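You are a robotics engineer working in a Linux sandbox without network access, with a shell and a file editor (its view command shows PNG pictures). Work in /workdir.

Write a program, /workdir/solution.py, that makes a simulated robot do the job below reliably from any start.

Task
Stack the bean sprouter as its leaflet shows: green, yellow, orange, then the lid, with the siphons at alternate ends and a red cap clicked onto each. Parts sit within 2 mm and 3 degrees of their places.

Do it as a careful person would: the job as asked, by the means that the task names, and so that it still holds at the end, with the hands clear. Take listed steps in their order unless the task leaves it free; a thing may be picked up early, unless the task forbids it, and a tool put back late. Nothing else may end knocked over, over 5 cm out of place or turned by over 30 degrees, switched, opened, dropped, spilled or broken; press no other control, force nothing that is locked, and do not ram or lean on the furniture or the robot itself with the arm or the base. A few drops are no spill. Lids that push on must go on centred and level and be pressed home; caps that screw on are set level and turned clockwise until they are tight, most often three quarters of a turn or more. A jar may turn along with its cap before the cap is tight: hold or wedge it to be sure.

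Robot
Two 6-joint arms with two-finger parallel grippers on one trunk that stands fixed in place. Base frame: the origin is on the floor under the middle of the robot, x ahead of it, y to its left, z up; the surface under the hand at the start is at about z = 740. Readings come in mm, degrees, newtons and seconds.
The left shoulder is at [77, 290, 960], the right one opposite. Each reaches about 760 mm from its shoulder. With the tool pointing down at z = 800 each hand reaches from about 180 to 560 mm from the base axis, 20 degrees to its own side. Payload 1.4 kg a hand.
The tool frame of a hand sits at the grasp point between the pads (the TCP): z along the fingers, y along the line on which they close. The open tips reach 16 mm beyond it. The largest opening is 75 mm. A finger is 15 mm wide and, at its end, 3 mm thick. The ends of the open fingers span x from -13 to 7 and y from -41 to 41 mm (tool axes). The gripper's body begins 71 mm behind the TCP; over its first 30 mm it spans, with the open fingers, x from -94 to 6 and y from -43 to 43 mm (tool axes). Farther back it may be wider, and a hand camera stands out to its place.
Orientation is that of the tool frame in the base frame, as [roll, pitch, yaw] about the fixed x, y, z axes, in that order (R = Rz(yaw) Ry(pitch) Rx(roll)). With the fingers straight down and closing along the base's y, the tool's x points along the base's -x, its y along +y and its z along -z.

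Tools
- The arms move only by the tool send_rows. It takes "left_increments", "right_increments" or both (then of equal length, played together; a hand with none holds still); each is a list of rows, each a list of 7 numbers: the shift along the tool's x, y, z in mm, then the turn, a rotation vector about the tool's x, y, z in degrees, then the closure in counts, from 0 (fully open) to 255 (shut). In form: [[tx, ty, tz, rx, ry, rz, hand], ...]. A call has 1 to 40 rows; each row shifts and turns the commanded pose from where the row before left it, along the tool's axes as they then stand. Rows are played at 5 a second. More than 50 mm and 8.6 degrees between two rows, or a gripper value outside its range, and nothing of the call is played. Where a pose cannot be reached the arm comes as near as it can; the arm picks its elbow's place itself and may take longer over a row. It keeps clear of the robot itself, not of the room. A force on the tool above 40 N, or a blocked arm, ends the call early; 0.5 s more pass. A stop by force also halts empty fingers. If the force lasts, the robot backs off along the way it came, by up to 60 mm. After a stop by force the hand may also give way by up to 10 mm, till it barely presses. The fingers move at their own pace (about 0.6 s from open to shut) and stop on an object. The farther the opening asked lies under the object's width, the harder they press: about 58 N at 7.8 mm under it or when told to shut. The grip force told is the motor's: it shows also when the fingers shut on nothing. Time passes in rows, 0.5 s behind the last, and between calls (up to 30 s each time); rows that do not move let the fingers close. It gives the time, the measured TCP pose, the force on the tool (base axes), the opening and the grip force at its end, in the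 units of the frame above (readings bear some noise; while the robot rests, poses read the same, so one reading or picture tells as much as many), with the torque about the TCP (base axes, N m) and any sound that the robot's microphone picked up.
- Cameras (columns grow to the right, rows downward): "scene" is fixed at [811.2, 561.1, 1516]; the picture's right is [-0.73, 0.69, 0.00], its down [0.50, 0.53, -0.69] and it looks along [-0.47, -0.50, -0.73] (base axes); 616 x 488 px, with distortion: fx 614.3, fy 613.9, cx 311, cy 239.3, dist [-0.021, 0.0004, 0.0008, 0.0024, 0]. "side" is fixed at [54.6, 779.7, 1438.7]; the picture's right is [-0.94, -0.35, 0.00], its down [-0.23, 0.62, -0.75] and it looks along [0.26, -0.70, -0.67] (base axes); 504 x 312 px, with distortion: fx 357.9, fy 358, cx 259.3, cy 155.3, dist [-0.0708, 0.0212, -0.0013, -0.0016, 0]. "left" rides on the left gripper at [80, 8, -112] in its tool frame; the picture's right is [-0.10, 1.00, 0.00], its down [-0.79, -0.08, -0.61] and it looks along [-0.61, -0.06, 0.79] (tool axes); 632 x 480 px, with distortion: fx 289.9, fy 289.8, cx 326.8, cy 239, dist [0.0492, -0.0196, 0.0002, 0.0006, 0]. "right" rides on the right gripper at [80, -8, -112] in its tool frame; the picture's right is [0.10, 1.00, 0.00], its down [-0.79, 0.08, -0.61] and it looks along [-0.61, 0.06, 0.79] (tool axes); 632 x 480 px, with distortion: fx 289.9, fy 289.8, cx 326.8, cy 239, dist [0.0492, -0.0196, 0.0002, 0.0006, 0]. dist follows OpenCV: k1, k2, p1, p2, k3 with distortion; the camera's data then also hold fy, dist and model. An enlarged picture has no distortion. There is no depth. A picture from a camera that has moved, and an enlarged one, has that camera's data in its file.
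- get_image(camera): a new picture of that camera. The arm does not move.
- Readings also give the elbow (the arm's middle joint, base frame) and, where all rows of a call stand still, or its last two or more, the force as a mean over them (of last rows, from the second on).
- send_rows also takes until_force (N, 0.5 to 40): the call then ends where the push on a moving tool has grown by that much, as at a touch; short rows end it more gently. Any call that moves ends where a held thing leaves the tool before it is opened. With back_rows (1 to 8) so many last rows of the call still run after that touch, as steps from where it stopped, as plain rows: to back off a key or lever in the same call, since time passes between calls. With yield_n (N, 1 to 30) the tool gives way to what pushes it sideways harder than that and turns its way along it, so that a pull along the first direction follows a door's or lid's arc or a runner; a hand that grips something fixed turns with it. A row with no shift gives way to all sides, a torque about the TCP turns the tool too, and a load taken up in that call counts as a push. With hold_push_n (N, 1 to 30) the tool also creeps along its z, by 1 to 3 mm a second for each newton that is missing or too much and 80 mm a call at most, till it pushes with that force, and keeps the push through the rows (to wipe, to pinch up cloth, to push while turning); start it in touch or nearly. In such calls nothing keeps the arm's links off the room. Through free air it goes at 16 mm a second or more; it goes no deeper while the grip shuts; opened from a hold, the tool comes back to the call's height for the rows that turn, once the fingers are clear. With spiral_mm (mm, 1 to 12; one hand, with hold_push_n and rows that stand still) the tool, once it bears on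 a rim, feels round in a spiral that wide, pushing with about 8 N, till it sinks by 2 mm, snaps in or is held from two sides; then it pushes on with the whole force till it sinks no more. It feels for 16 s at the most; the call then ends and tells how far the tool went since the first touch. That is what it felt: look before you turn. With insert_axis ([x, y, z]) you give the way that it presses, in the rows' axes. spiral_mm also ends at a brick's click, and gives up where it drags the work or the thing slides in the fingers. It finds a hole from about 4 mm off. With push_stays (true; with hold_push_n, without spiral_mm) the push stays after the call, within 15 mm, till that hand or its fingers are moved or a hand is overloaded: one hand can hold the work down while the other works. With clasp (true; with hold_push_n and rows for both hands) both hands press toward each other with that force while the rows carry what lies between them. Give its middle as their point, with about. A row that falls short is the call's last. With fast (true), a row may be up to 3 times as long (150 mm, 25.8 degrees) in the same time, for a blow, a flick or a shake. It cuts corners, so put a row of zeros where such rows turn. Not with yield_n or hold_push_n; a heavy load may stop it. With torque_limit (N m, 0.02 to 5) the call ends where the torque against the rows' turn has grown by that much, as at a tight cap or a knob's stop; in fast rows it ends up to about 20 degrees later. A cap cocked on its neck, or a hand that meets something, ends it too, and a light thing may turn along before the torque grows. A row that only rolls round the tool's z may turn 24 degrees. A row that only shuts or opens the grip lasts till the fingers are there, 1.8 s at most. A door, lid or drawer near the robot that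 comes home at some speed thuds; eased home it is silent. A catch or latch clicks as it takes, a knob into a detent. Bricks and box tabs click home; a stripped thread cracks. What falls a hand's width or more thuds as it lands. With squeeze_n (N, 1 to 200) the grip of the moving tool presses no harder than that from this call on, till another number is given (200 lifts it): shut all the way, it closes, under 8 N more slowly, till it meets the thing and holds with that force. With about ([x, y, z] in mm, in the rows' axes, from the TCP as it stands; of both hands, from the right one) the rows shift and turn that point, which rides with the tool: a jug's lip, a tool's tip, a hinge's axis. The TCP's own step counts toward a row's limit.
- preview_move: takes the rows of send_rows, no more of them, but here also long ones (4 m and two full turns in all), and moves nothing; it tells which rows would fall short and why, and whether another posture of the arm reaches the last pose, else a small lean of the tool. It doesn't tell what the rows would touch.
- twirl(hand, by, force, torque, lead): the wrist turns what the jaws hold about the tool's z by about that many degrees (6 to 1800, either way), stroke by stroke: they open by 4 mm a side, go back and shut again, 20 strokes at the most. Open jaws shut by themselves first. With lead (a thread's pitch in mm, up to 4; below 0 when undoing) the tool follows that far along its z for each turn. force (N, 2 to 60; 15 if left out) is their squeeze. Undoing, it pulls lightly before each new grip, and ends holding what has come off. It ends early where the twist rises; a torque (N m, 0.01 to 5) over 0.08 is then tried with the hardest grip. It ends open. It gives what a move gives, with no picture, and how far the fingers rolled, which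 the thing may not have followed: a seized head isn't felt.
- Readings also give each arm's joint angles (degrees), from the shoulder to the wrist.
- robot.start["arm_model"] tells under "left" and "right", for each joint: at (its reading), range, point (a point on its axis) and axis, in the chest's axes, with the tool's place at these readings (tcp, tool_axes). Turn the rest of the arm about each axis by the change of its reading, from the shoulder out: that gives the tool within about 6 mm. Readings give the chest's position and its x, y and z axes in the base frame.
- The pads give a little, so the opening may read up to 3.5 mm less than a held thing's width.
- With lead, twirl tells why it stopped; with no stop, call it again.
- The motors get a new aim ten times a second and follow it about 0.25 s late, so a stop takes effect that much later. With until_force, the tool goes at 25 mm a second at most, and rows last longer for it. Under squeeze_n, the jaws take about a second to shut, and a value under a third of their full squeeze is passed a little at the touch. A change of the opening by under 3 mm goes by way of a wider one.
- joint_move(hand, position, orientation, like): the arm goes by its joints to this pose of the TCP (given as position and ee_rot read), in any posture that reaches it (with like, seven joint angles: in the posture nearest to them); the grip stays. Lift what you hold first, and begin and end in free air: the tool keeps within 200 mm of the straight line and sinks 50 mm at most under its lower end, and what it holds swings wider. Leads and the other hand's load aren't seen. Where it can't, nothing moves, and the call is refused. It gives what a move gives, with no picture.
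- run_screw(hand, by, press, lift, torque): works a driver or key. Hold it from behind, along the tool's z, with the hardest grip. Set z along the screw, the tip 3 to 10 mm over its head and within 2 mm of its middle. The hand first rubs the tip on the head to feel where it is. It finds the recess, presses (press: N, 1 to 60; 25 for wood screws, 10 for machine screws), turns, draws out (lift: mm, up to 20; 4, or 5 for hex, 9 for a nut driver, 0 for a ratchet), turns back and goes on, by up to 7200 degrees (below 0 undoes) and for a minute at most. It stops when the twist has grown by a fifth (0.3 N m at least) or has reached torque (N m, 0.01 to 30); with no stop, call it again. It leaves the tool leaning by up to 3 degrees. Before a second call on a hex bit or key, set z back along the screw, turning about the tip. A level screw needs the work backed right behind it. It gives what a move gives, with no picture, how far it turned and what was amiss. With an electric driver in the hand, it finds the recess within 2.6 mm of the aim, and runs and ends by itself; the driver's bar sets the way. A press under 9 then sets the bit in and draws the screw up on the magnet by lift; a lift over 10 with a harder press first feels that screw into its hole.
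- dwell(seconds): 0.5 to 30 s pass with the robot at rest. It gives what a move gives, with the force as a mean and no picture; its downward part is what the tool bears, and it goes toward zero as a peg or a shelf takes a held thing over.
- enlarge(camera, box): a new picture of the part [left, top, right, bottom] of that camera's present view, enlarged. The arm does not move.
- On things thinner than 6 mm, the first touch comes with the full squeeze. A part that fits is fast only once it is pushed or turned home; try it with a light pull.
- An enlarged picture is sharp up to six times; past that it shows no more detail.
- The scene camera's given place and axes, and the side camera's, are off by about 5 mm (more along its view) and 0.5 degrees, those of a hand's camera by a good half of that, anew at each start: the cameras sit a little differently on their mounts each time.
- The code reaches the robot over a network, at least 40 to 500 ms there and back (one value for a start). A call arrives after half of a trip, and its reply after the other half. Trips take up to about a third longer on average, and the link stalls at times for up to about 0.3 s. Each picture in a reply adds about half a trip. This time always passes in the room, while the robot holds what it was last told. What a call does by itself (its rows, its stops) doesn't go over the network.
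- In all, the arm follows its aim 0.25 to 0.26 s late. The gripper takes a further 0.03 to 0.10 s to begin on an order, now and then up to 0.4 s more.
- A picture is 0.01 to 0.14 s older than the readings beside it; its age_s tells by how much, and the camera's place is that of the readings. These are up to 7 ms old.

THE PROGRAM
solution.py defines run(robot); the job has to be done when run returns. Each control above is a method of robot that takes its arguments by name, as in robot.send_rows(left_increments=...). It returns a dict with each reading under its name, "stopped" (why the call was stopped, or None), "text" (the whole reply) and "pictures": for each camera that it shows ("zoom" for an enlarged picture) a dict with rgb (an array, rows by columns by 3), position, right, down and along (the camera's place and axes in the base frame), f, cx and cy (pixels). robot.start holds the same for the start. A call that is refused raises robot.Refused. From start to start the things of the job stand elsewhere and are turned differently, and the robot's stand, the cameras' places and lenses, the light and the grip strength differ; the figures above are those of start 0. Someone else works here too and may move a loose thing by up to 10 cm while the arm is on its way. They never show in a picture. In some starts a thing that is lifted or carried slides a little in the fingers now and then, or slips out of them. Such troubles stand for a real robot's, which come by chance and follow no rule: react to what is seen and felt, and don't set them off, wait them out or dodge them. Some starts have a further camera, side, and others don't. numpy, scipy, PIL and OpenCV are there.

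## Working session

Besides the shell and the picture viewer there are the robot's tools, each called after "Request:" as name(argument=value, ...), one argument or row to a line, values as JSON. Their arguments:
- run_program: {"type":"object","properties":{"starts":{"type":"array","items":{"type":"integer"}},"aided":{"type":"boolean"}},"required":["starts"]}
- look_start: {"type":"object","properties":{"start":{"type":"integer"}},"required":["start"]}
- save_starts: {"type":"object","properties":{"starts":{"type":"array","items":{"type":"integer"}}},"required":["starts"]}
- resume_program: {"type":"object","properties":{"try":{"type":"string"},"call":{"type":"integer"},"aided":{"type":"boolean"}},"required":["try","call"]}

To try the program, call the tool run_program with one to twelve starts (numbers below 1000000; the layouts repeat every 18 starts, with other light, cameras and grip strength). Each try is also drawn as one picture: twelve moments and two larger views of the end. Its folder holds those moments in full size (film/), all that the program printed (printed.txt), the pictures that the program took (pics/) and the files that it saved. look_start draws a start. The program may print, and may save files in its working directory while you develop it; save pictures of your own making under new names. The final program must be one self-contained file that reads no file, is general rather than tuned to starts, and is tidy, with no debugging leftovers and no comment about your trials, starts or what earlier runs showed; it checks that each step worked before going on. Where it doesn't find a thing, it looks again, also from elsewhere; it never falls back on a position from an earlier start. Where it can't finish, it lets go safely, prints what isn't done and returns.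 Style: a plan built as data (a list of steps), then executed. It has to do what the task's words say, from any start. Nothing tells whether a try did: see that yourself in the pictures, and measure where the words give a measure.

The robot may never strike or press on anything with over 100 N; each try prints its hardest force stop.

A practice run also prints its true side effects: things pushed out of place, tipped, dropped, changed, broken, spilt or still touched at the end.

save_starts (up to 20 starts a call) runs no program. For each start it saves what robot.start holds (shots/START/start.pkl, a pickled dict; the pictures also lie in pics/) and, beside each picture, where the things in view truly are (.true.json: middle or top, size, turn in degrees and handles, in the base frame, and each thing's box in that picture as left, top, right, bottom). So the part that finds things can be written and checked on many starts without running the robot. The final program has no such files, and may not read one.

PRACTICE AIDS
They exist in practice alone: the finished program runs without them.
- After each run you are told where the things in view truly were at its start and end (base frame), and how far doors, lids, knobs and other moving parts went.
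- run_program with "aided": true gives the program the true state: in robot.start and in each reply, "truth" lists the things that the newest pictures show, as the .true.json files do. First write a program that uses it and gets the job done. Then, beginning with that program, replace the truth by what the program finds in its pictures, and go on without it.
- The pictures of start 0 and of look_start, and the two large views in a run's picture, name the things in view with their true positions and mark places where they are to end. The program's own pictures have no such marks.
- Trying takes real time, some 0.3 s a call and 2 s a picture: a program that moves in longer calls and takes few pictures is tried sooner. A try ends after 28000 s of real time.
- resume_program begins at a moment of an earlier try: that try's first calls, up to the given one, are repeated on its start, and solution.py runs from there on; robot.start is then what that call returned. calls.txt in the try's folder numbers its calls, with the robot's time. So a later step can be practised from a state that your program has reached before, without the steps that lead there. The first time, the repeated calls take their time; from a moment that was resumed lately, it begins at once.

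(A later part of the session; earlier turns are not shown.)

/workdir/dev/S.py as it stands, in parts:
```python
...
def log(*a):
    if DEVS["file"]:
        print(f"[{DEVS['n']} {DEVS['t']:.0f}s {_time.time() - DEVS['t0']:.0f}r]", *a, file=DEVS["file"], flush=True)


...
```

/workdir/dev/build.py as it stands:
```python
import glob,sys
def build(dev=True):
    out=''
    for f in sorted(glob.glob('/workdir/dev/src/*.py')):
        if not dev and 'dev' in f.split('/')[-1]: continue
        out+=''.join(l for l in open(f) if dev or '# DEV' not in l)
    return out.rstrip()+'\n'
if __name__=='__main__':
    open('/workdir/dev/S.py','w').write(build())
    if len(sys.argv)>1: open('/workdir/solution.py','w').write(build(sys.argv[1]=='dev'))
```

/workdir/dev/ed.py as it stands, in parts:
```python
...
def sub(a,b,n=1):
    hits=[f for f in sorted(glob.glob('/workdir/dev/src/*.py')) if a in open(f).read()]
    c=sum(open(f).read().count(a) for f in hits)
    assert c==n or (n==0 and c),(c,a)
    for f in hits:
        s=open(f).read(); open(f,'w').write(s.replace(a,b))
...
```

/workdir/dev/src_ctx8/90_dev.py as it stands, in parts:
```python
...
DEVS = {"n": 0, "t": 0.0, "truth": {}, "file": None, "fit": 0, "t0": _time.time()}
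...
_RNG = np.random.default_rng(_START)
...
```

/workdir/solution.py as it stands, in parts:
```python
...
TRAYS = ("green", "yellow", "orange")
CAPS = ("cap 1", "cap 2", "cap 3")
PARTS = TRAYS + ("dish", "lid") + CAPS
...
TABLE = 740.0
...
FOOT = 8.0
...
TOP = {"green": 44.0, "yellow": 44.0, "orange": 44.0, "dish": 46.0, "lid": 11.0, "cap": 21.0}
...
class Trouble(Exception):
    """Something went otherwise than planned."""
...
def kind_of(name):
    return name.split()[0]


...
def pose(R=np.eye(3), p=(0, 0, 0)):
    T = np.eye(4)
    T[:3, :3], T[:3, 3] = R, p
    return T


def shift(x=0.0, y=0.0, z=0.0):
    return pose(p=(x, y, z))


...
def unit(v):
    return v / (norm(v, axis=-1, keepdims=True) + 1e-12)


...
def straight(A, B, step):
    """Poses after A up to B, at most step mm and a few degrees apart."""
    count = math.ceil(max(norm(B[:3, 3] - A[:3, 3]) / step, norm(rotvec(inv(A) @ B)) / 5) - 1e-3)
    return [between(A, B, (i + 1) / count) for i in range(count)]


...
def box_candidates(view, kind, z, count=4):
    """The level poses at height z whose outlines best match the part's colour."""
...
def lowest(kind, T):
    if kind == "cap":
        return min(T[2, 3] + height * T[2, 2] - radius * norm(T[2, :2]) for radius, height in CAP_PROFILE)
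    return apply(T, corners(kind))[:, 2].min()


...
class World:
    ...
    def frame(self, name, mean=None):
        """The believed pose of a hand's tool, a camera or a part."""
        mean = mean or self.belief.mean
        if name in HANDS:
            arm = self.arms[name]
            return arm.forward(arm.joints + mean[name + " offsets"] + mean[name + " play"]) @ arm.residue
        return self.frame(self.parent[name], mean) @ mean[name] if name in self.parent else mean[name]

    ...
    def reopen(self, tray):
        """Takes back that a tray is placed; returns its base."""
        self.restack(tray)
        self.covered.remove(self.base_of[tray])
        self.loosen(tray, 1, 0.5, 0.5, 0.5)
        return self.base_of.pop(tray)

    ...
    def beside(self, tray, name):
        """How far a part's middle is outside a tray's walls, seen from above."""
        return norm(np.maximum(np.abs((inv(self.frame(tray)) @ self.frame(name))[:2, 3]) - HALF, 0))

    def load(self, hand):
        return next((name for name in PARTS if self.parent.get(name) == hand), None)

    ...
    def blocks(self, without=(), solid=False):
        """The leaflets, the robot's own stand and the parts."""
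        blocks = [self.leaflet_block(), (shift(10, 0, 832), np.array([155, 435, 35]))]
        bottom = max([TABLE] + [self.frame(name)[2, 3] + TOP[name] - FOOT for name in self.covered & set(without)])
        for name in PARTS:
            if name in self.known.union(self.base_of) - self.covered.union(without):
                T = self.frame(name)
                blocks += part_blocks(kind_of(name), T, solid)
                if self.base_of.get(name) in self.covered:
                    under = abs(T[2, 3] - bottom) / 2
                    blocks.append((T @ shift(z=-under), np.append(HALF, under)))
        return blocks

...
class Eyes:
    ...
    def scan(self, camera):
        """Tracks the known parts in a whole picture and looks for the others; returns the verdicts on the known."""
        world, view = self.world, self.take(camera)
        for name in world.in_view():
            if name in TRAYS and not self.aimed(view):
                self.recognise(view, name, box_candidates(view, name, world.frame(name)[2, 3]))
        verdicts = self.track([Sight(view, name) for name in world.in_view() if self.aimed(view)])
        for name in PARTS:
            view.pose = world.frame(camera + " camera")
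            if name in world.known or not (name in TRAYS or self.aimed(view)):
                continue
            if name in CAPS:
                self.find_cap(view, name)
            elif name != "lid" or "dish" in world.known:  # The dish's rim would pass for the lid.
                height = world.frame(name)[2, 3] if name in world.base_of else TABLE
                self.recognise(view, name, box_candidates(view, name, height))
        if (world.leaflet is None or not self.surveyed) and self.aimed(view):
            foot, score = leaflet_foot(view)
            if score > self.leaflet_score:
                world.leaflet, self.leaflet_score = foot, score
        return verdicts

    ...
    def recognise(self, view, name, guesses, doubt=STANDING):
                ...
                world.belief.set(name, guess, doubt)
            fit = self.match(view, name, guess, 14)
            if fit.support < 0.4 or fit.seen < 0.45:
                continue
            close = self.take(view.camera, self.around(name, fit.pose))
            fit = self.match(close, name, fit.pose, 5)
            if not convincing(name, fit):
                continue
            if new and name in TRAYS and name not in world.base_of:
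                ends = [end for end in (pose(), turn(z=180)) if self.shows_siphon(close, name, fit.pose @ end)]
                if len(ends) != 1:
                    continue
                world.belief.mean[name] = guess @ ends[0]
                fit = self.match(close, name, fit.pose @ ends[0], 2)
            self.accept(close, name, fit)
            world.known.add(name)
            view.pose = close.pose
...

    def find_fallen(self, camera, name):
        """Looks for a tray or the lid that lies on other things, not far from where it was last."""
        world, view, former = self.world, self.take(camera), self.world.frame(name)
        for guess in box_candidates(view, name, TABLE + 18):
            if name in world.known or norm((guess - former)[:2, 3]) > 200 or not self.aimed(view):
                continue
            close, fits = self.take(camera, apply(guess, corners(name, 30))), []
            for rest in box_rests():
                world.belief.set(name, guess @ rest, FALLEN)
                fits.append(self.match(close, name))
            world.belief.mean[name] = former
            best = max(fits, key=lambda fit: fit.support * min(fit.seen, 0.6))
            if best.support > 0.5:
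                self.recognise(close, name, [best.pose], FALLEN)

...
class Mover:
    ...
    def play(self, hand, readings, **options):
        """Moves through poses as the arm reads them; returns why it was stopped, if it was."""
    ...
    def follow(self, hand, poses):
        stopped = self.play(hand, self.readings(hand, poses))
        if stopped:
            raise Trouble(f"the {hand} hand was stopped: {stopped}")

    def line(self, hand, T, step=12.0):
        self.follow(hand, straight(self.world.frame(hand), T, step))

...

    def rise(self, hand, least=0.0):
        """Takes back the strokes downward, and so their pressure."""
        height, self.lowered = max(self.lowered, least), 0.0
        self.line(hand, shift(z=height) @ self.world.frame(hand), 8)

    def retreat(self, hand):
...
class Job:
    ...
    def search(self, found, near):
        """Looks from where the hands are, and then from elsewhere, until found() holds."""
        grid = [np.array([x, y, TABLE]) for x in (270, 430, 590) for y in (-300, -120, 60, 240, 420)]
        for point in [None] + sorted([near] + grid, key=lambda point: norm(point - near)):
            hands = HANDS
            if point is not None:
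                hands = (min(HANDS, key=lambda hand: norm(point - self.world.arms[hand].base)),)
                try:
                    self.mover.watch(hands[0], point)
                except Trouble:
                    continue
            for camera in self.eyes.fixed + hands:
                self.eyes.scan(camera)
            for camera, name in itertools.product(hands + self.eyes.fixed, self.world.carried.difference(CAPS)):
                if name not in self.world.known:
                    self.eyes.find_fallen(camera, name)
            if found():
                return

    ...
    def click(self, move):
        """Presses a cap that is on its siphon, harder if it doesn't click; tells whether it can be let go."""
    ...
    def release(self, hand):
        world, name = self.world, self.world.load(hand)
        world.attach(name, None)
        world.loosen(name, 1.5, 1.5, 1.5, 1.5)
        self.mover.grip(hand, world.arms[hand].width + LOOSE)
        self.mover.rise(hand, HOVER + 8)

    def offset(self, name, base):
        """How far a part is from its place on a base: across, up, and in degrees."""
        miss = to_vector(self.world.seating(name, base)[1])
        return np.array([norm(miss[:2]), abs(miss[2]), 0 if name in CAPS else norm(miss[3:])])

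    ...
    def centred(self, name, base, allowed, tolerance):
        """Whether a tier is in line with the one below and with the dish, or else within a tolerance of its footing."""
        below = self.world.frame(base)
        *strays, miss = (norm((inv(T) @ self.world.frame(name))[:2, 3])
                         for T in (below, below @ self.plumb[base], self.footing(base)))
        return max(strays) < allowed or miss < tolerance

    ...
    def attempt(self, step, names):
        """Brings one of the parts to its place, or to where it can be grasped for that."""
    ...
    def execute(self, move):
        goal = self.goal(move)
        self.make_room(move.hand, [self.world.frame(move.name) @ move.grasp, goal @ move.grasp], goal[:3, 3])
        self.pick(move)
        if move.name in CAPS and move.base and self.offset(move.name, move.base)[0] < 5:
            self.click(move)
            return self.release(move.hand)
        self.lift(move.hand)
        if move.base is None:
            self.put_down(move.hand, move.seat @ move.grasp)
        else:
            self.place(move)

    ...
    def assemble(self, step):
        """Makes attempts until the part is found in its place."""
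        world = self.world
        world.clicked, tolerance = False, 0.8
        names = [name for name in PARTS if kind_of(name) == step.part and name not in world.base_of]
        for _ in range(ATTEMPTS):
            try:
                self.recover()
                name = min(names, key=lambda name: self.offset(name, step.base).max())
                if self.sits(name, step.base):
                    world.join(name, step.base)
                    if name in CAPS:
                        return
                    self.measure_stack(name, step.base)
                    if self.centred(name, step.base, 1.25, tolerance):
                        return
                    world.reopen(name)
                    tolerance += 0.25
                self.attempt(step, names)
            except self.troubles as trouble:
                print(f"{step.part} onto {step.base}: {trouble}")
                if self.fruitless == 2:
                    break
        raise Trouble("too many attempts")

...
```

Request:
run_program(
  starts=[133,96,91,112,120],
  aided=true,
)

```text
start 133: the program crashed; ended at 37 s after 23 calls; force stops 0; side effects: none; picture: runs/044_start133/film.png
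truly, at the start (base frame, mm): sprouter drip dish middle [504.0, -66.0, 763.0], turned -14.0 degrees; green seed tray middle [375.0, 230.0, 762.0], turned -95.0 degrees; yellow seed tray middle [580.0, -237.0, 762.0], turned -9.0 degrees; orange seed tray middle [535.0, 211.0, 762.0], turned -88.0 degrees; sprouter lid middle [353.0, -317.0, 756.0], turned 91.0 degrees; siphon cap middle [336.0, 70.0, 750.0], turned -157.0 degrees; siphon cap middle [340.0, 24.0, 750.0], turned -123.0 degrees; siphon cap middle [358.0, -150.0, 750.0], turned 54.0 degrees; cone disc middle [364.0, -475.0, 771.0], turned -90.0 degrees; cone disc middle [454.0, -475.0, 771.0], turned -90.0 degrees; cone disc middle [364.0, -570.0, 771.0], turned -90.0 degrees; red sealing ring middle [554.0, -470.0, 761.0], turned -90.0 degrees; cone disc middle [454.0, -570.0, 771.0], turned -90.0 degrees
truly, at the end (base frame, mm): sprouter drip dish middle [504.0, -66.0, 763.0], turned -14.0 degrees; green seed tray middle [375.0, 230.0, 762.0], turned -95.0 degrees; yellow seed tray middle [580.0, -237.0, 762.0], turned -9.0 degrees; orange seed tray middle [535.0, 211.0, 762.0], turned -88.0 degrees; sprouter lid middle [353.0, -317.0, 756.0], turned 91.0 degrees; siphon cap middle [336.0, 70.0, 750.0], turned -157.0 degrees; siphon cap middle [340.0, 24.0, 750.0], turned -123.0 degrees; siphon cap middle [358.0, -150.0, 750.0], turned 54.0 degrees; sprouter leaflet middle [777.0, 44.0, 873.0], turned -89.0 degrees
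(500, -60, 905) q [29.2 45.9 59.  55.9 96.4 18. ] dq/10mm [ 0.  -0.  -2.3  2.3  0.   0. ]
  [1.8 0.3 1.3] [1.4 0.1 2.6] [1.3 0.7 5.7] [2.7 0.6 9.3] [ 2.5  1.1 12. ] [ 2.4  1.1 13.3] [ 2.2  0.6 15.7] dq [-0.07, 0.47, -4.36, 3.66, -0.06, -0.1]
  [0.6 0.2 3.8] [ 1.6  0.3 11.9] [ 1.9  0.3 18.5] dq [-0.08, 0.41, -4.89, 4.26, -0.03, -0.01]
  deadband [[0.19, -0.37, 1.44, 1.26, 0.77, 0.88], [0.15, -0.66, 1.99, 1.46, 0.6, 0.93], [0.11, 0.82, -0.2, 0.44, 0.3, 0.67]]
Traceback (most recent call last):
  File "solution.py", line 2037, in run
    m.follow(hand, arm.arc(w.frame(hand), shift(z=40) @ T))
    ~~~~~~~~^^^^^^^^^^^^^^^^^^^^^^^^^^^^^^^^^^^^^^^^^^^^^^^
  File "solution.py", line 1310, in follow
    stopped = self.play(hand, self.readings(hand, poses))
  File "solution.py", line 1294, in play
    raise Trouble(f"the {hand} hand fell short")
<run_path>.Trouble: the right hand fell short

start 96: the program crashed; ended at 44 s after 26 calls; force stops 0; side effects: none; picture: runs/044_start96/film.png
truly, at the start (base frame, mm): sprouter drip dish middle [533.0, 99.0, 763.0], turned -159.0 degrees; green seed tray middle [382.0, 299.0, 762.0], turned 79.0 degrees; yellow seed tray middle [572.0, -232.0, 762.0], turned 26.0 degrees; orange seed tray middle [608.0, 293.0, 762.0], turned -17.0 degrees; sprouter lid middle [383.0, -233.0, 756.0], turned 82.0 degrees; siphon cap middle [416.0, 16.0, 750.0], turned -111.0 degrees; siphon cap middle [459.0, -65.0, 750.0], turned 95.0 degrees; siphon cap middle [506.0, -59.0, 750.0], turned -46.0 degrees; cone disc middle [364.0, -425.0, 771.0], turned -90.0 degrees; cone disc middle [454.0, -425.0, 771.0], turned -90.0 degrees; cone disc middle [364.0, -520.0, 771.0], turned -90.0 degrees; red sealing ring middle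 [554.0, -420.0, 761.0], turned -90.0 degrees; cone disc middle [454.0, -520.0, 771.0], turned -90.0 degrees; drying board middle [464.0, -520.0, 760.0], turned -90.0 degrees; drum hood middle [554.0, -520.0, 777.0], turned -90.0 degrees; cone disc middle [364.0, -615.0, 771.0], turned -90.0 degrees
truly, at the end (base frame, mm): sprouter drip dish middle [533.0, 99.0, 763.0], turned -159.0 degrees; green seed tray middle [382.0, 299.0, 762.0], turned 79.0 degrees; yellow seed tray middle [572.0, -232.0, 762.0], turned 26.0 degrees; orange seed tray middle [608.0, 293.0, 762.0], turned -17.0 degrees; sprouter lid middle [383.0, -233.0, 756.0], turned 82.0 degrees; siphon cap middle [416.0, 16.0, 750.0], turned -111.0 degrees; siphon cap middle [459.0, -65.0, 750.0], turned 95.0 degrees; siphon cap middle [506.0, -59.0, 750.0], turned -46.0 degrees; sprouter leaflet middle [775.0, -13.0, 873.0], turned -89.0 degrees; cone disc middle [454.0, -425.0, 771.0], turned -90.0 degrees; cone disc middle [364.0, -425.0, 771.0], turned -90.0 degrees; red sealing ring middle [554.0, -420.0, 761.0], turned -90.0 degrees
(500, -60, 905) q [29.2 46.5 58.2 56.3 96.5 18. ] dq/10mm [ 0.   0.  -2.3  2.3  0.   0. ]
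  [1.3 0.2 1.4] [ 1.1 -0.2  2.1] [0.9 1.  5.4] [2.  0.5 9.8] [ 1.9  0.8 12.6] [ 1.8  0.2 15.1] [ 1.8  0.7 16.3] dq [-0.02, 0.14, -3.88, 3.33, 0.02, -0.06]
  [ 0.5 -0.6  3.7] [ 1.5 -0.3 12.1] [ 1.1 -0.5 18.7] dq [-0.11, -0.12, -3.98, 3.77, -0.04, -0.14]
  deadband [[0.08, 1.05, -1.02, -0.46, 0.62, 0.7], [0.09, 0.74, -0.95, -0.41, 0.53, 0.58], [-0.29, 0.34, -0.42, -0.13, 0.37, 0.34]]
Traceback (most recent call last):
  File "solution.py", line 2037, in run
    m.follow(hand, arm.arc(w.frame(hand), shift(z=40) @ T))
    ~~~~~~~~^^^^^^^^^^^^^^^^^^^^^^^^^^^^^^^^^^^^^^^^^^^^^^^
  File "solution.py", line 1310, in follow
    stopped = self.play(hand, self.readings(hand, poses))
  File "solution.py", line 1294, in play
    raise Trouble(f"the {hand} hand fell short")
<run_path>.Trouble: the right hand fell short

start 91: the program crashed; ended at 38 s after 24 calls; force stops 0; side effects: none; picture: runs/044_start91/film.png
truly, at the start (base frame, mm): sprouter drip dish middle [476.0, -39.0, 763.0], turned -167.0 degrees; green seed tray middle [293.0, 165.0, 762.0], turned -97.0 degrees; yellow seed tray middle [440.0, -337.0, 762.0], turned 178.0 degrees; orange seed tray middle [485.0, 204.0, 762.0], turned 108.0 degrees; sprouter lid middle [307.0, -167.0, 756.0], turned -95.0 degrees; siphon cap middle [235.0, 60.0, 750.0], turned -2.0 degrees; siphon cap middle [248.0, -13.0, 750.0], turned 37.0 degrees; siphon cap middle [323.0, 7.0, 750.0], turned -93.0 degrees; cone disc middle [354.0, -475.0, 771.0], turned -90.0 degrees; cone disc middle [264.0, -475.0, 771.0], turned -90.0 degrees; red sealing ring middle [454.0, -470.0, 761.0], turned -90.0 degrees; cone disc middle [354.0, -570.0, 771.0], turned -90.0 degrees; cone disc middle [264.0, -570.0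, 771.0], turned -90.0 degrees; drum hood middle [454.0, -570.0, 777.0], turned -90.0 degrees; drying board middle [364.0, -570.0, 760.0], turned -90.0 degrees; white parting disc middle [354.0, -665.0, 781.0], turned -90.0 degrees
truly, at the end (base frame, mm): sprouter drip dish middle [476.0, -39.0, 763.0], turned -167.0 degrees; green seed tray middle [293.0, 165.0, 762.0], turned -97.0 degrees; yellow seed tray middle [440.0, -337.0, 762.0], turned 178.0 degrees; orange seed tray middle [485.0, 204.0, 762.0], turned 108.0 degrees; sprouter lid middle [307.0, -167.0, 756.0], turned -95.0 degrees; siphon cap middle [235.0, 60.0, 750.0], turned -2.0 degrees; siphon cap middle [248.0, -13.0, 750.0], turned 37.0 degrees; siphon cap middle [323.0, 7.0, 750.0], turned -93.0 degrees; sprouter leaflet middle [695.0, -36.0, 873.0], turned -96.0 degrees
(500, -60, 905) q [29.3 46.4 58.7 56.4 97.  18.5] dq/10mm [ 0.  -0.  -2.2  2.3  0.   0. ]
  [0.7 0.8 1.9] [1.3 0.9 5. ] [2.2 1.7 9.5] [ 2.3  1.7 12.6] [ 2.5  1.8 15. ] [ 1.6  1.2 16.1] [ 2.7  1.2 19.9] dq [-0.04, 0.02, -4.43, 3.66, -0.04, -0.03]
  [0.8 0.3 5.9] [ 1.7  1.3 14.8] [ 1.3  0.7 23.4] dq [0.02, -0.34, -4.61, 4.23, 0.07, 0.03]
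  deadband [[0.05, 0.34, 0.28, 0.42, 0.55, 0.63], [-0.02, 0.32, 0.15, 0.2, 0.39, 0.47], [-0.0, 0.95, -1.19, -0.71, 0.42, 0.37]]
Traceback (most recent call last):
  File "solution.py", line 2037, in run
    m.follow(hand, arm.arc(w.frame(hand), shift(z=40) @ T))
    ~~~~~~~~^^^^^^^^^^^^^^^^^^^^^^^^^^^^^^^^^^^^^^^^^^^^^^^
  File "solution.py", line 1310, in follow
    stopped = self.play(hand, self.readings(hand, poses))
  File "solution.py", line 1294, in play
    raise Trouble(f"the {hand} hand fell short")
<run_path>.Trouble: the right hand fell short

start 112: the program crashed; ended at 33 s after 22 calls; force stops 0; side effects: none; picture: runs/044_start112/film.png
truly, at the start (base frame, mm): sprouter drip dish middle [474.0, 78.0, 763.0], turned 57.0 degrees; green seed tray middle [337.0, 329.0, 762.0], turned -48.0 degrees; yellow seed tray middle [492.0, -116.0, 762.0], turned -93.0 degrees; orange seed tray middle [522.0, 328.0, 762.0], turned 93.0 degrees; sprouter lid middle [333.0, -172.0, 756.0], turned -109.0 degrees; siphon cap middle [263.0, 93.0, 750.0], turned 89.0 degrees; siphon cap middle [306.0, 41.0, 750.0], turned 48.0 degrees; siphon cap middle [310.0, 167.0, 750.0], turned 114.0 degrees; cone disc middle [314.0, -375.0, 771.0], turned -90.0 degrees; cone disc middle [404.0, -375.0, 771.0], turned -90.0 degrees; red sealing ring middle [504.0, -370.0, 761.0], turned -90.0 degrees; cone disc middle [314.0, -470.0, 771.0], turned -90.0 degrees; cone disc middle [404.0, -470.0, 771.0], turned -90.0 degrees; drying board middle [414.0, -470.0, 760.0], turned -90.0 degrees; drum hood middle [504.0, -470.0, 777.0], turned -90.0 degrees; sprouter leaflet middle [718.0, 130.0, 873.0], turned -96.0 degrees
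truly, at the end (base frame, mm): sprouter drip dish middle [474.0, 78.0, 763.0], turned 57.0 degrees; green seed tray middle [337.0, 329.0, 762.0], turned -48.0 degrees; yellow seed tray middle [492.0, -116.0, 762.0], turned -93.0 degrees; orange seed tray middle [522.0, 328.0, 762.0], turned 93.0 degrees; sprouter lid middle [333.0, -172.0, 756.0], turned -109.0 degrees; siphon cap middle [263.0, 93.0, 750.0], turned 89.0 degrees; siphon cap middle [306.0, 41.0, 750.0], turned 48.0 degrees; siphon cap middle [310.0, 167.0, 750.0], turned 114.0 degrees; sprouter leaflet middle [718.0, 130.0, 873.0], turned -96.0 degrees; cone disc middle [404.0, -375.0, 771.0], turned -90.0 degrees; red sealing ring middle [504.0, -370.0, 761.0], turned -90.0 degrees; cone disc middle [314.0, -375.0, 771.0], turned -90.0 degrees
(500, -60, 905) q [29.2 46.8 57.6 56.9 96.5 18.1] dq/10mm [ 0.   0.  -2.3  2.3  0.   0. ]
  [1.4 0.4 2.6] [0.8 0.3 4.3] [ 0.4 -0.2  6.5] [-0.1 -0.5  8.2] [ 0.   0.2 11.6] [ 0.1  0.2 15. ] [-0.3 -0.1 16. ] dq [0.0, -0.3, -3.07, 3.16, -0.0, 0.07]
  [1.  0.5 7.2] [ 1.2  0.6 14.8] [ 0.1 -0.1 21.2] dq [0.0, -0.17, -4.48, 4.44, -0.0, -0.21]
  deadband [[0.04, 0.9, -0.85, -0.33, 0.65, 0.58], [0.05, 0.58, -0.45, -0.15, 0.36, 0.52], [0.07, 0.69, -0.92, -0.48, 0.43, 0.72]]
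Traceback (most recent call last):
  File "solution.py", line 2037, in run
    m.follow(hand, arm.arc(w.frame(hand), shift(z=40) @ T))
    ~~~~~~~~^^^^^^^^^^^^^^^^^^^^^^^^^^^^^^^^^^^^^^^^^^^^^^^
  File "solution.py", line 1310, in follow
    stopped = self.play(hand, self.readings(hand, poses))
  File "solution.py", line 1294, in play
    raise Trouble(f"the {hand} hand fell short")
<run_path>.Trouble: the right hand fell short

start 120: the program crashed; ended at 38 s after 24 calls; force stops 0; side effects: none; picture: runs/044_start120/film.png
truly, at the start (base frame, mm): sprouter drip dish middle [515.0, 236.0, 763.0], turned -93.0 degrees; green seed tray middle [323.0, 369.0, 762.0], turned 48.0 degrees; yellow seed tray middle [535.0, -12.0, 762.0], turned 83.0 degrees; orange seed tray middle [515.0, 413.0, 762.0], turned 98.0 degrees; sprouter lid middle [350.0, -135.0, 756.0], turned 117.0 degrees; siphon cap middle [417.0, 247.0, 750.0], turned -96.0 degrees; siphon cap middle [529.0, 128.0, 750.0], turned -67.0 degrees; siphon cap middle [286.0, 122.0, 750.0], turned 157.0 degrees; cone disc middle [314.0, -325.0, 771.0], turned -90.0 degrees; cone disc middle [404.0, -325.0, 771.0], turned -90.0 degrees; red sealing ring middle [504.0, -320.0, 761.0], turned -90.0 degrees; cone disc middle [314.0, -420.0, 771.0], turned -90.0 degrees; cone disc middle [404.0, -420.0, 771.0], turned -90.0 degrees; drying board middle [414.0, -420.0, 760.0], turned -90.0 degrees
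truly, at the end (base frame, mm): sprouter drip dish middle [515.0, 236.0, 763.0], turned -93.0 degrees; green seed tray middle [323.0, 369.0, 762.0], turned 48.0 degrees; yellow seed tray middle [535.0, -12.0, 762.0], turned 83.0 degrees; orange seed tray middle [515.0, 413.0, 762.0], turned 98.0 degrees; sprouter lid middle [350.0, -135.0, 756.0], turned 117.0 degrees; siphon cap middle [417.0, 247.0, 750.0], turned -96.0 degrees; siphon cap middle [529.0, 128.0, 750.0], turned -67.0 degrees; siphon cap middle [286.0, 122.0, 750.0], turned 157.0 degrees; cone disc middle [404.0, -325.0, 771.0], turned -90.0 degrees; red sealing ring middle [504.0, -320.0, 761.0], turned -90.0 degrees; cone disc middle [314.0, -325.0, 771.0], turned -90.0 degrees; sprouter leaflet middle [748.0, 178.0, 873.0], turned -83.0 degrees; drying board middle [414.0, -420.0, 760.0], turned -90.0 degrees
(500, -60, 905) q [29.2 46.4 58.8 56.  96.7 18.2] dq/10mm [ 0.  -0.  -2.2  2.3  0.   0. ]
  [-0.3  0.1  2.6] [-0.1  0.2  5.3] [-0.7  0.9  8.2] [ 1.4  1.1 13.7] [ 1.4  1.  16.8] [ 2.3  1.5 19.1] [ 2.2  1.3 21.5] dq [0.03, -0.04, -4.7, 4.02, 0.07, 0.04]
  [1.8 0.4 7.7] [ 1.6 -0.6 14.6] [ 2.5 -0.5 24.2] dq [-0.18, -0.14, -5.16, 4.66, 0.0, -0.06]
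  deadband [[0.14, 1.18, -1.19, -0.24, 0.46, 0.61], [0.15, 0.63, -0.04, 0.46, 0.43, 0.64], [0.22, 0.27, 0.36, 0.29, 0.74, 0.68]]
Traceback (most recent call last):
  File "solution.py", line 2037, in run
    m.follow(hand, arm.arc(w.frame(hand), shift(z=40) @ T))
    ~~~~~~~~^^^^^^^^^^^^^^^^^^^^^^^^^^^^^^^^^^^^^^^^^^^^^^^
  File "solution.py", line 1310, in follow
    stopped = self.play(hand, self.readings(hand, poses))
  File "solution.py", line 1294, in play
    raise Trouble(f"the {hand} hand fell short")
<run_path>.Trouble: the right hand fell short
```

```bash
cd /workdir && cp dev/final_040.py solution.py && cat > dev/drift.py <<'E'
import sys,re,glob,numpy as np
np.set_printoptions(precision=2,suppress=True)
D={}
for f in [f for r in sys.argv[1:] for f in glob.glob(f'/workdir/runs/{int(r):03d}_*/log.txt')]:
    last={}; ev=None; cur=None
    for l in open(f):
        if ' MOVE ' in l: cur='cap' if 'MOVE cap' in l else 'box'
        if '] enter' in l: ev='enter'
        if 'grasp miss' in l: ev='grasp'
        m=re.search(r'rows (\w+) (\d+) \[([^]]*)\] F \[[^]]*\] gap ([\d.]+)',l)
        if not m: continue
        h,n,p,g=m[1],int(m[2]),np.array(m[3].split(),float),float(m[4])
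        if h in last and ev:
            q=last[h]; d=p-q; b=np.array([77,290 if h=='left' else -290]); r=q[:2]-b; R=np.linalg.norm(r); r/=R
            if n==1 and abs(d[2])<4 and ev in('enter','grasp'): k=ev+' fingers'; ev+='2'
            else: k=ev; ev=None
            D.setdefault((cur,k,int(R>400)+int(R>500)),[]).append([d[:2]@r,r[0]*d[1]-r[1]*d[0],d[2]])
        last[h]=p
for k in sorted(D):
    a=np.array(D[k]); print(k,len(a),a.mean(0),a.std(0))
E
python3 dev/drift.py 36 38 39 43
```

```text
('box', 'enter', 0) 13 [0.31 0.1  7.32] [0.71 0.46 0.83]
('box', 'enter', 1) 19 [ 0.63 -0.08  6.87] [0.75 0.48 4.46]
('box', 'enter', 2) 5 [ 1.52 -0.23  9.02] [1.26 0.43 3.08]
('box', 'enter fingers', 0) 66 [ 0.21 -0.04 -0.56] [0.67 0.43 0.53]
('box', 'enter fingers', 1) 89 [ 0.43 -0.01 -0.6 ] [0.78 0.38 0.96]
('box', 'enter fingers', 2) 13 [ 0.89 -0.12  0.16] [1.01 0.43 1.8 ]
('box', 'enter2', 0) 65 [ 0.62  0.24 41.8 ] [0.85 0.56 1.  ]
('box', 'enter2', 1) 82 [ 0.94  0.08 42.9 ] [0.89 0.72 2.25]
('box', 'enter2', 2) 10 [ 0.92  0.02 45.86] [1.57 0.76 1.88]
('box', 'grasp', 1) 1 [-3.   -0.39 -4.8 ] [0. 0. 0.]
('box', 'grasp fingers', 0) 76 [-0.03  0.11 -0.53] [0.82 0.58 0.7 ]
('box', 'grasp fingers', 1) 65 [ 0.34  0.01 -0.3 ] [0.78 0.45 0.9 ]
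('box', 'grasp fingers', 2) 28 [ 0.06 -0.14 -0.36] [1.38 0.64 1.12]
('box', 'grasp2', 0) 76 [ 0.85 -0.21 40.81] [ 4.46  3.06 17.77]
('box', 'grasp2', 1) 63 [-0.6  -0.13 43.48] [ 1.15  0.7  13.06]
('box', 'grasp2', 2) 30 [-0.97  0.08 38.91] [ 1.58  0.58 17.47]
('cap', 'enter', 0) 42 [-0.1  -0.14 -8.19] [0.33 0.59 0.87]
('cap', 'enter', 1) 59 [-0.05 -0.33 -8.59] [0.28 0.95 0.94]
('cap', 'enter', 2) 10 [ 0.25  0.06 -9.09] [0.6  0.42 1.01]
('cap', 'grasp fingers', 0) 90 [-0.08 -0.06 -0.41] [0.52 0.59 0.58]
('cap', 'grasp fingers', 1) 24 [ 0.27  0.11 -0.3 ] [1.05 0.55 0.99]
('cap', 'grasp fingers', 2) 3 [ 0.04 -0.83  0.13] [0.8  0.68 0.12]
('cap', 'grasp2', 0) 90 [-0.28  0.11 43.76] [ 0.86  0.61 15.56]
('cap', 'grasp2', 1) 24 [-0.24 -0.19 38.13] [ 0.94  0.82 19.67]
('cap', 'grasp2', 2) 3 [-0.39  0.68 15.9 ] [ 0.52  0.66 22.  ]
```

```bash
cd /workdir && for f in $(grep -l "has left the fingers" runs/0*/log.txt | grep -v -E "start[1-4][0-9]{3}/"); do python3 - $f <<'E'
import sys,re
f=sys.argv[1]; L=[l for l in open(f) if ' rows ' in l or 'MOVE' in l or 'PRINT' in l or 'grasp miss' in l]
nm=0
for i,l in enumerate(L):
    if 'MOVE' in l: nm+=1; mv=l.split('MOVE ')[1].split(' cost')[0]
    if 'grasp miss' in l: g=i
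    if 'has left the fingers' in l:
        z=lambda s: re.search(r'rows \w+ (\d+) \[([^]]*)\]',s)[2].split()
        t=lambda s: int(s.split()[1][:-1])
        print(f[5:-8],mv,'move',nm,'calls after grip',i-g-2,'s',t(l)-t(L[g+1]),z(L[g+1]),z(L[i-1]),L[i-1].split('gap')[1].strip()[-40:])
E
done | tr -d "'"
```

```text
011_start0 cap 1 left move 3 calls after grip 1 s 3 [253.1, 102.6, 763.4] [254., 103., 818.8] e commanded pose is now the measured one
011_start0 cap 1 left move 4 calls after grip 2 s 4 [252., 104., 763.1] [251.4, 105.2, 817.7] 0.0
014_start1 green left move 1 calls after grip 1 s 3 [345.3, 164.6, 772.3] [344.5, 163.5, 823.] 0.0
019_start1 orange left move 5 calls after grip 3 s 12 [504., 137.1, 770.6] [496.7, 115.6, 911.] e commanded pose is now the measured one
019_start1 orange left move 6 calls after grip 1 s 4 [501.6, 140., 773.6] [501.3, 139.8, 822.9] 0.0
020_start1 lid right move 7 calls after grip 2 s 11 [302.9, -161.2, 775.3] [274., -170.8, 873.1] e commanded pose is now the measured one
022_start10 cap 3 left move 5 calls after grip 2 s 8 [304.7, 24.7, 767.3] [362.7, 26.4, 916.3] manded pose is now the measured one thud
023_start6 green left move 1 calls after grip 1 s 3 [328.2, 310.8, 773.5] [328.1, 311., 823.7] 0.0
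024_start13 cap 1 left move 1 calls after grip 5 s 12 [373.7, 89.2, 763.9] [374.1, 75.6, 779.2] e commanded pose is now the measured one
024_start13 cap 2 left move 10 calls after grip 1 s 2 [364.4, 23.7, 764.4] [363.1, 23.5, 811.4] 0.1
024_start13 cap 1 left move 14 calls after grip 2 s 4 [380.8, 61.2, 752.8] [381.9, 59.7, 801.3] 0.1
025_start10 cap 1 left move 4 calls after grip 2 s 7 [303.9, 18.4, 763.2] [344.4, 21.5, 910.7] manded pose is now the measured one thud
026_start0 orange left move 5 calls after grip 1 s 3 [578.4, 377., 774.5] [578., 376.4, 820.9] 0.0
026_start11 cap 1 left move 3 calls after grip 2 s 11 [430.8, 168.1, 759.1] [430.7, 170.7, 886.5] e commanded pose is now the measured one
026_start11 lid left move 11 calls after grip 1 s 6 [425.1, -77., 767.7] [423.4, -76.2, 812.9] e commanded pose is now the measured one
028_start30 cap 3 left move 8 calls after grip 2 s 8 [415.7, 241.5, 762.1] [415.9, 239.8, 891.3] e commanded pose is now the measured one
028_start34 lid left move 8 calls after grip 1 s 5 [253.7, -39.9, 772.9] [252.4, -40.1, 820.9] e commanded pose is now the measured one
029_start42 yellow right move 3 calls after grip 3 s 8 [572.2, -291.9, 768.4] [575.1, -288.1, 902.3] e commanded pose is now the measured one
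033_start45 cap 3 left move 7 calls after grip 2 s 10 [276.6, 329.1, 761.3] [376.2, 202., 951.2] manded pose is now the measured one thud
033_start45 lid left move 11 calls after grip 1 s 2 [302.9, -75.3, 772.4] [303.1, -75.5, 819.8] 0.0
033_start45 lid left move 12 calls after grip 2 s 8 [302.4, -73.9, 772.6] [303.9, -72.3, 937.2] e commanded pose is now the measured one
033_start48 lid left move 7 calls after grip 2 s 15 [341.9, -148.6, 775.3] [334.6, 264.6, 984.6] manded pose is now the measured one thud
033_start49 cap 2 left move 4 calls after grip 2 s 11 [277.4, 200.8, 763.5] [315., 253.4, 935.] manded pose is now the measured one thud
034_start58 orange left move 6 calls after grip 2 s 8 [472.4, 325.3, 777.1] [473., 272.5, 933.2] manded pose is now the measured one thud
034_start58 lid right move 9 calls after grip 2 s 7 [331.1, -172.5, 772.2] [329.2, -171.3, 935.] e commanded pose is now the measured one
036_start82 lid left move 7 calls after grip 1 s 3 [317.2, -164.2, 775.] [316.7, -164.1, 819.7] 0.0
036_start85 cap 3 left move 4 calls after grip 2 s 14 [276.9, 199.1, 762.8] [299.5, 250.7, 952.4] manded pose is now the measured one thud
038_start90 green left move 1 calls after grip 2 s 9 [361.4, 334., 775.5] [374.9, 238.4, 867.9] manded pose is now the measured one thud
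038_start92 lid left move 9 calls after grip 2 s 11 [450.6, -174.6, 767.5] [376., -59., 978.3] manded pose is now the measured one thud
038_start97 yellow right move 3 calls after grip 2 s 8 [513.9, -226.3, 774.5] [486., -138.5, 910.6] manded pose is now the measured one thud
038_start97 orange left move 7 calls after grip 2 s 8 [534.1, 139.2, 774.1] [535.2, 135.2, 924.4] e commanded pose is now the measured one
```

```bash
cd /workdir && cat > dev/scat.py <<'E'
import sys,re,glob,numpy as np
np.set_printoptions(precision=2,suppress=True)
A={'box':[],'cap':[]};n=0;res=0;ent={'box':0,'cap':0};lin={'box':0,'cap':0};fin=[]
v=lambda l:np.array(re.search(r'\] \w+ \[([^]]*)\]',l)[1].split(),float)
for f in [f for r in sys.argv[1:] for f in glob.glob(f'/workdir/runs/{int(r):03d}_*/log.txt')]:
    n+=1; st=0
    for l in open(f):
        if ' MOVE ' in l: cur='cap' if 'MOVE cap' in l else 'box'
        if '] miss' in l: m=v(l); lin[cur]+=1
        if '] enter' in l: A[cur].append((m[:2],v(l)[:2])); ent[cur]+=1
        if '] stack' in l: st+=1; last=l
    res+=max(st-7,0)
    it=re.findall(r'(\w+) \[([^]]*)\] t\[([^]]*)\]',last); fin.append([max(np.linalg.norm(np.array(x[k].split(),float)) for x in it) for k in (1,2)])
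for k in A:
    m,e=np.array(A[k]).transpose(1,0,2); r=lambda x:np.sqrt((x**2).mean()).round(2)
    print(k,'line-up',r(m),'entered',r(e),'stroke',r(e-m),'slope',((m*e).sum()/(m*m).sum()).round(2),'looks/try',round(lin[k]/n,1),'entries/try',round(ent[k]/n,1))
print('tries',n,'reseats',res); print('believed',np.sort(np.array(fin)[:,0])); print('true',np.sort(np.array(fin)[:,1]))
E
python3 dev/scat.py 36 38 39 43; cat dev/ed.py; grep -n "# DEV" dev/src/80_job.py | cut -c1-150
```

```text
import glob
def sub(a,b,n=1):
    hits=[f for f in sorted(glob.glob('/workdir/dev/src/*.py')) if a in open(f).read()]
    c=sum(open(f).read().count(a) for f in hits)
    assert c==n or (n==0 and c),(c,a)
    for f in hits:
        s=open(f).read(); open(f,'w').write(s.replace(a,b))
def span(a,b,new):
    hits=[f for f in sorted(glob.glob('/workdir/dev/src/*.py')) if a in open(f).read()]
    assert len(hits)==1,(hits,a)
    s=open(hits[0]).read(); assert s.count(a)==1,a; i=s.index(a); j=s.index(b,i+1) if b else len(s)
    open(hits[0],'w').write(s[:i]+new+s[j:])
33:            log("missing", set(PARTS) - self.world.known)  # DEV
113:        log("grasp miss", miss)  # DEV
170:        fumble(self, move)  # DEV
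179:            aside = sabotage(move, count, aside)  # DEV
197:            log("miss", miss, _truths(self, move))  # DEV
217:            log("enter", to_vector(miss), _truths(self, move))  # DEV
235:                log("unclicked", to_vector(self.miss(move)))  # DEV
261:        log_sits(self, name, base)  # DEV
278:        log_sits(self, name, base)  # DEV
279:        log_stack(self, name, base)  # DEV
318:        log_move(self, move)  # DEV
388:    robot = spy(robot)  # DEV
390:    DEVS["job"] = job  # DEV
396:            DEVS["last"] = DEVS["n"]  # DEVTraceback (most recent call last):
  File "/workdir/dev/scat.py", line 9, in <module>
    if '] miss' in l: m=v(l); lin[cur]+=1
                        ~^^^
  File "/workdir/dev/scat.py", line 4, in <lambda>
    v=lambda l:np.array(re.search(r'\] \w+ \[([^]]*)\]',l)[1].split(),float)
                        ~~~~~~~~~~~~~~~~~~~~~~~~~~~~~~~~~~^^^
TypeError: 'NoneType' object is not subscriptable
```

```bash
cd /workdir && sed -i "s/'\] miss' in l/'] miss [' in l/" dev/scat.py && python3 dev/scat.py 36 38 39 43; cp -r dev/src dev/src_ctx9; sed -n 140,225p dev/src/80_job.py
```

```text
box line-up 0.39 entered 0.48 stroke 0.52 slope 0.37 looks/try 9.5 entries/try 5.5
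cap line-up 0.36 entered 0.45 stroke 0.41 slope 0.63 looks/try 5.6 entries/try 3.0
tries 37 reseats 11
believed [0.36 0.42 0.5  0.54 0.54 0.6  0.61 0.63 0.63 0.64 0.64 0.64 0.67 0.67
 0.72 0.76 0.78 0.81 0.82 0.85 0.86 0.86 0.86 0.91 0.92 0.92 0.94 0.95
 1.   1.04 1.12 1.22 1.25 1.26 1.3  1.3  1.34]
true [1.   1.   1.   1.   1.   1.   1.   1.   1.   1.   1.   1.   1.   1.
 1.   1.   1.   1.41 1.41 1.41 1.41 1.41 1.41 1.41 1.41 1.41 1.41 1.41
 1.41 1.41 1.41 1.41 1.41 1.41 2.   2.24 2.24]
        world.loosen(name, 0.4, 0.4 if name in CAPS else 2, 1.5, 0.5)
        self.expect([hand], [name])

    def put_down(self, hand, tool):
        """Sets the load on the table, with the tool about at the given pose."""
        world, name = self.world, self.world.load(hand)
        self.make_room(hand, [tool], tool[:3, 3])
        self.mover.travel(hand, shift(z=HOVER) @ tool)
        self.eyes.scan(hand)
        self.mover.settle(hand, shift(z=HOVER - 10) @ tool, 1.5)
        for _ in range(2):
            self.mover.lower(hand, max(lowest(kind_of(name), world.frame(name)) - TABLE, 0) + 1.5)
        self.release(hand)
        world.known.discard(name)

    def miss(self, move):
        """The held part's pose in its goal's frame; a cap's turn doesn't count."""
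        T = inv(self.goal(move)) @ self.world.frame(move.name)
        return T @ turn(z=-yaw_of(T)) if move.name in CAPS else T

    def aim(self, move, offset):
        """The tool pose that has the held part so far from its goal."""
        goal = self.goal(move)
        return goal @ shift(*offset) @ inv(goal @ self.miss(move)) @ self.world.frame(move.hand)

    def place(self, move):
        """Lines the held part up over its base by sight and lowers it, again if it doesn't go home."""
        world, name, hand = self.world, move.name, move.hand
        self.expect([other(hand)], [move.base])
        tool = self.goal(move) @ (move.grasp if name in CAPS else inv(world.belief.mean[name]))
        fumble(self, move)  # DEV
        self.mover.travel(hand, shift(z=HOVER + 8 * (name in CAPS)) @ tool)
        middle = (self.goal(move) + world.frame(move.base))[:3, 3] / 2 + (0, 0, 25)
        self.make_room(hand, [tool], middle)
        self.expect(self.eyes.all_cameras(hand), [move.base, name])
        drift = np.zeros(2)
        for count in range(PROBES):
            radius = np.clip(0.25 * (count - 2), 0, 1.6) * (name in CAPS)
            aside = radius * np.array([math.cos(2.4 * count), math.sin(2.4 * count)]) - drift
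            aside = sabotage(move, count, aside)  # DEV
            self.mover.rise(hand)
            start = self.line_up(move, aside)
            if norm(start - aside) > 1.5 or not self.enter(move):
                continue
            end = self.miss(move)[:2, 3]
            if self.click(move) if name in CAPS else self.centred(name, move.base, 1.0, 0.55 + 0.15 * count):
                return self.release(hand)
            drift = np.clip(0.5 * (drift + end - start), -0.6, 0.6)
        raise Trouble(f"{name} doesn't go into its place")

    def line_up(self, move, aside):
        """Holds the part just above where it enters its base; returns how far beside its goal it is."""
        for count in range(5):
            self.mover.approach(move.hand, self.aim(move, (*aside, ENTRY[kind_of(move.name)] + 3.5)), 0.6)
            self.world.loosen(move.name, 0.15, 0.15, 0.3, 0.1)
            self.expect(self.eyes.all_cameras(move.hand), [move.base, move.name], hidden=[move.base])
            miss = to_vector(self.miss(move))
            log("miss", miss, _truths(self, move))  # DEV
            if norm(miss[:2] - aside) < 0.7 + 0.1 * count and abs(miss[5]) < 0.7:
                break
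        return miss[:2]

    def enter(self, move):
        """Lowers the part by a short stroke that stops just short of its seat; tells whether it went in."""
        world, name, hand = self.world, move.name, move.hand
        entry, unstrained = ENTRY[kind_of(name)], copy.deepcopy(world.belief)

        def loosen():
            world.loosen(name, 0.5, 0.7, 1, 0.5)
            world.loosen(move.base, 0.4, 0, 0, 0.3)

        for _ in range(2):
            self.mover.lower(hand, self.miss(move)[2, 3] - (entry - 6.2))
            if name not in CAPS or self.miss(move)[2, 3] > entry - 4.5:
                loosen()
                self.eyes.look(self.eyes.all_cameras(hand), [move.base, name])
            miss = self.miss(move)
            log("enter", to_vector(miss), _truths(self, move))  # DEV
            if entry - miss[2, 3] > (3 if name in CAPS else 4.3):
                return True
            if entry - miss[2, 3] < 1 or norm(miss[:2, 3]) > 2.2:
                break
        # What gave way under the touch springs back.
        world.belief = unstrained
        loosen()
        return False
```

```bash
cd /workdir/dev && python3 - <<'E'
from ed import sub
sub('''    def rise(self, hand, least=0.0):
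        """Takes back the strokes downward, and so their pressure."""
        height, self.lowered = max(self.lowered, least), 0.0
        self.line(hand, shift(z=height) @ self.world.frame(hand), 8)
''','''    def rise(self, hand, least=0.0, aside=(0.0, 0.0)):
        """Takes back the strokes downward, and so their pressure."""
        height, self.lowered = max(self.lowered, least), 0.0
        start = shift(*aside) @ self.world.frame(hand)
        self.follow(hand, straight(start, shift(z=height) @ start, 8))
''')
sub('''            drift = np.clip(0.5 * (drift + end - start), -0.6, 0.6)
        raise Trouble(f"{name} doesn't go into its place")
''','''            drift = np.clip(0.5 * (drift + end - start), -0.6, 0.6)
            if name not in CAPS:
                self.unseat(move)
        raise Trouble(f"{name} doesn't go into its place")

    def unseat(self, move):
        """Takes a tier up through the middle of its base, so as not to drag it; a rising arm strays outward."""
        now, middle = self.world.frame(move.name)[:2, 3], self.world.frame(move.base)[:2, 3]
        self.mover.rise(move.hand, FOOT + 2, middle - now + 0.7 * unit(self.world.arms[move.hand].base[:2] - now))
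''')
sub('''        if move.name in CAPS and move.base and self.offset(move.name, move.base)[0] < 5:
            self.click(move)
            return self.release(move.hand)
''','''        if move.base and self.offset(move.name, move.base)[0] < 5:
            if move.name in CAPS:
                self.click(move)
                return self.release(move.hand)
            self.unseat(move)
''')
sub('''        """Sets the load on the table, with the tool about at the given pose."""
        world, name = self.world, self.world.load(hand)
''','''        """Sets the load on the table, or gently on what it was taken from, with the tool about at the given pose."""
        world, name = self.world, self.world.load(hand)
        bottom = lowest(kind_of(name), tool @ world.belief.mean[name])
        floor = TABLE if bottom < TABLE + 7 else bottom + 4
''')
sub("world.frame(name)) - TABLE, 0) + 1.5)","world.frame(name)) - floor, 0) + 1.5)")
sub('''    def load(self, hand):
''','''    def next_level(self):
        """The height of the seat on top of the stack."""
        return TABLE + sum(TOP[name] - FOOT for name in ("dish", *self.base_of) if name not in CAPS)

    def load(self, hand):
''')
sub('''        for name in PARTS:
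            view.pose = world.frame(camera + " camera")
''','''        for name in world.carried.difference(CAPS, world.known, world.base_of):
            if world.beside("dish", name) < 30:
                self.find_fallen(camera, name, world.next_level())
        for name in PARTS:
            view.pose = world.frame(camera + " camera")
''')
sub('''    def find_fallen(self, camera, name):
        """Looks for a tray or the lid that lies on other things, not far from where it was last."""''','''    def find_fallen(self, camera, name, height):
        """Looks for a tray or the lid that lies on other things at about that height, near where it was last."""''')
sub("box_candidates(view, name, TABLE + 18)","box_candidates(view, name, height)")
sub("self.eyes.find_fallen(camera, name)","self.eyes.find_fallen(camera, name, TABLE + 18)")
sub("if new and name in TRAYS and name not in world.base_of:","if new and name in TRAYS and name not in {*world.base_of, *world.base_of.values()}:")
sub('''        drift = np.zeros(2)
''','''        fumble2(self, move)  # DEV
        drift = np.zeros(2)
''')
sub('''                    if self.centred(name, step.base, 1.25, tolerance):
''','''                    if force_reseat(world, name):  # DEV
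                        world.reopen(name); self.attempt(step, names); continue  # DEV
                    if self.centred(name, step.base, 1.25, tolerance):
''')
open('src/90_dev.py','a').write('''

def fumble2(job, move):
    key = "f2" + move.name
    if move.name in CAPS or key in DEVS or not (5000 <= _START < 6000 or 6000 <= _START < 7000 and "rs" + move.name in DEVS):
        return
    DEVS[key] = 1; w = job.world; DEVS["last"] = DEVS["n"]
    if _START >= 6000 and (PARTS.index(move.name) + _START) % 2:
        log("FUMBLE trouble"); raise Trouble("made-up trouble")
    job.mover.line(move.hand, shift(*_RNG.normal(size=2) * (8 if _START < 6000 else 1), -10) @ w.frame(move.hand))
    DEVS["drop"] = 1.0
    job.mover.play(move.hand, [w.arms[move.hand].reading])


def force_reseat(world, name):
    if 6000 <= _START < 8000 and "rs" + name not in DEVS and (name == "lid" or name in world.base_of.values()):
        DEVS["rs" + name] = 1; DEVS["last"] = DEVS["n"]
        return True
''')
E
cd .. && python3 dev/build.py dev && python3 -m py_compile solution.py
```

```text
(no output)
```

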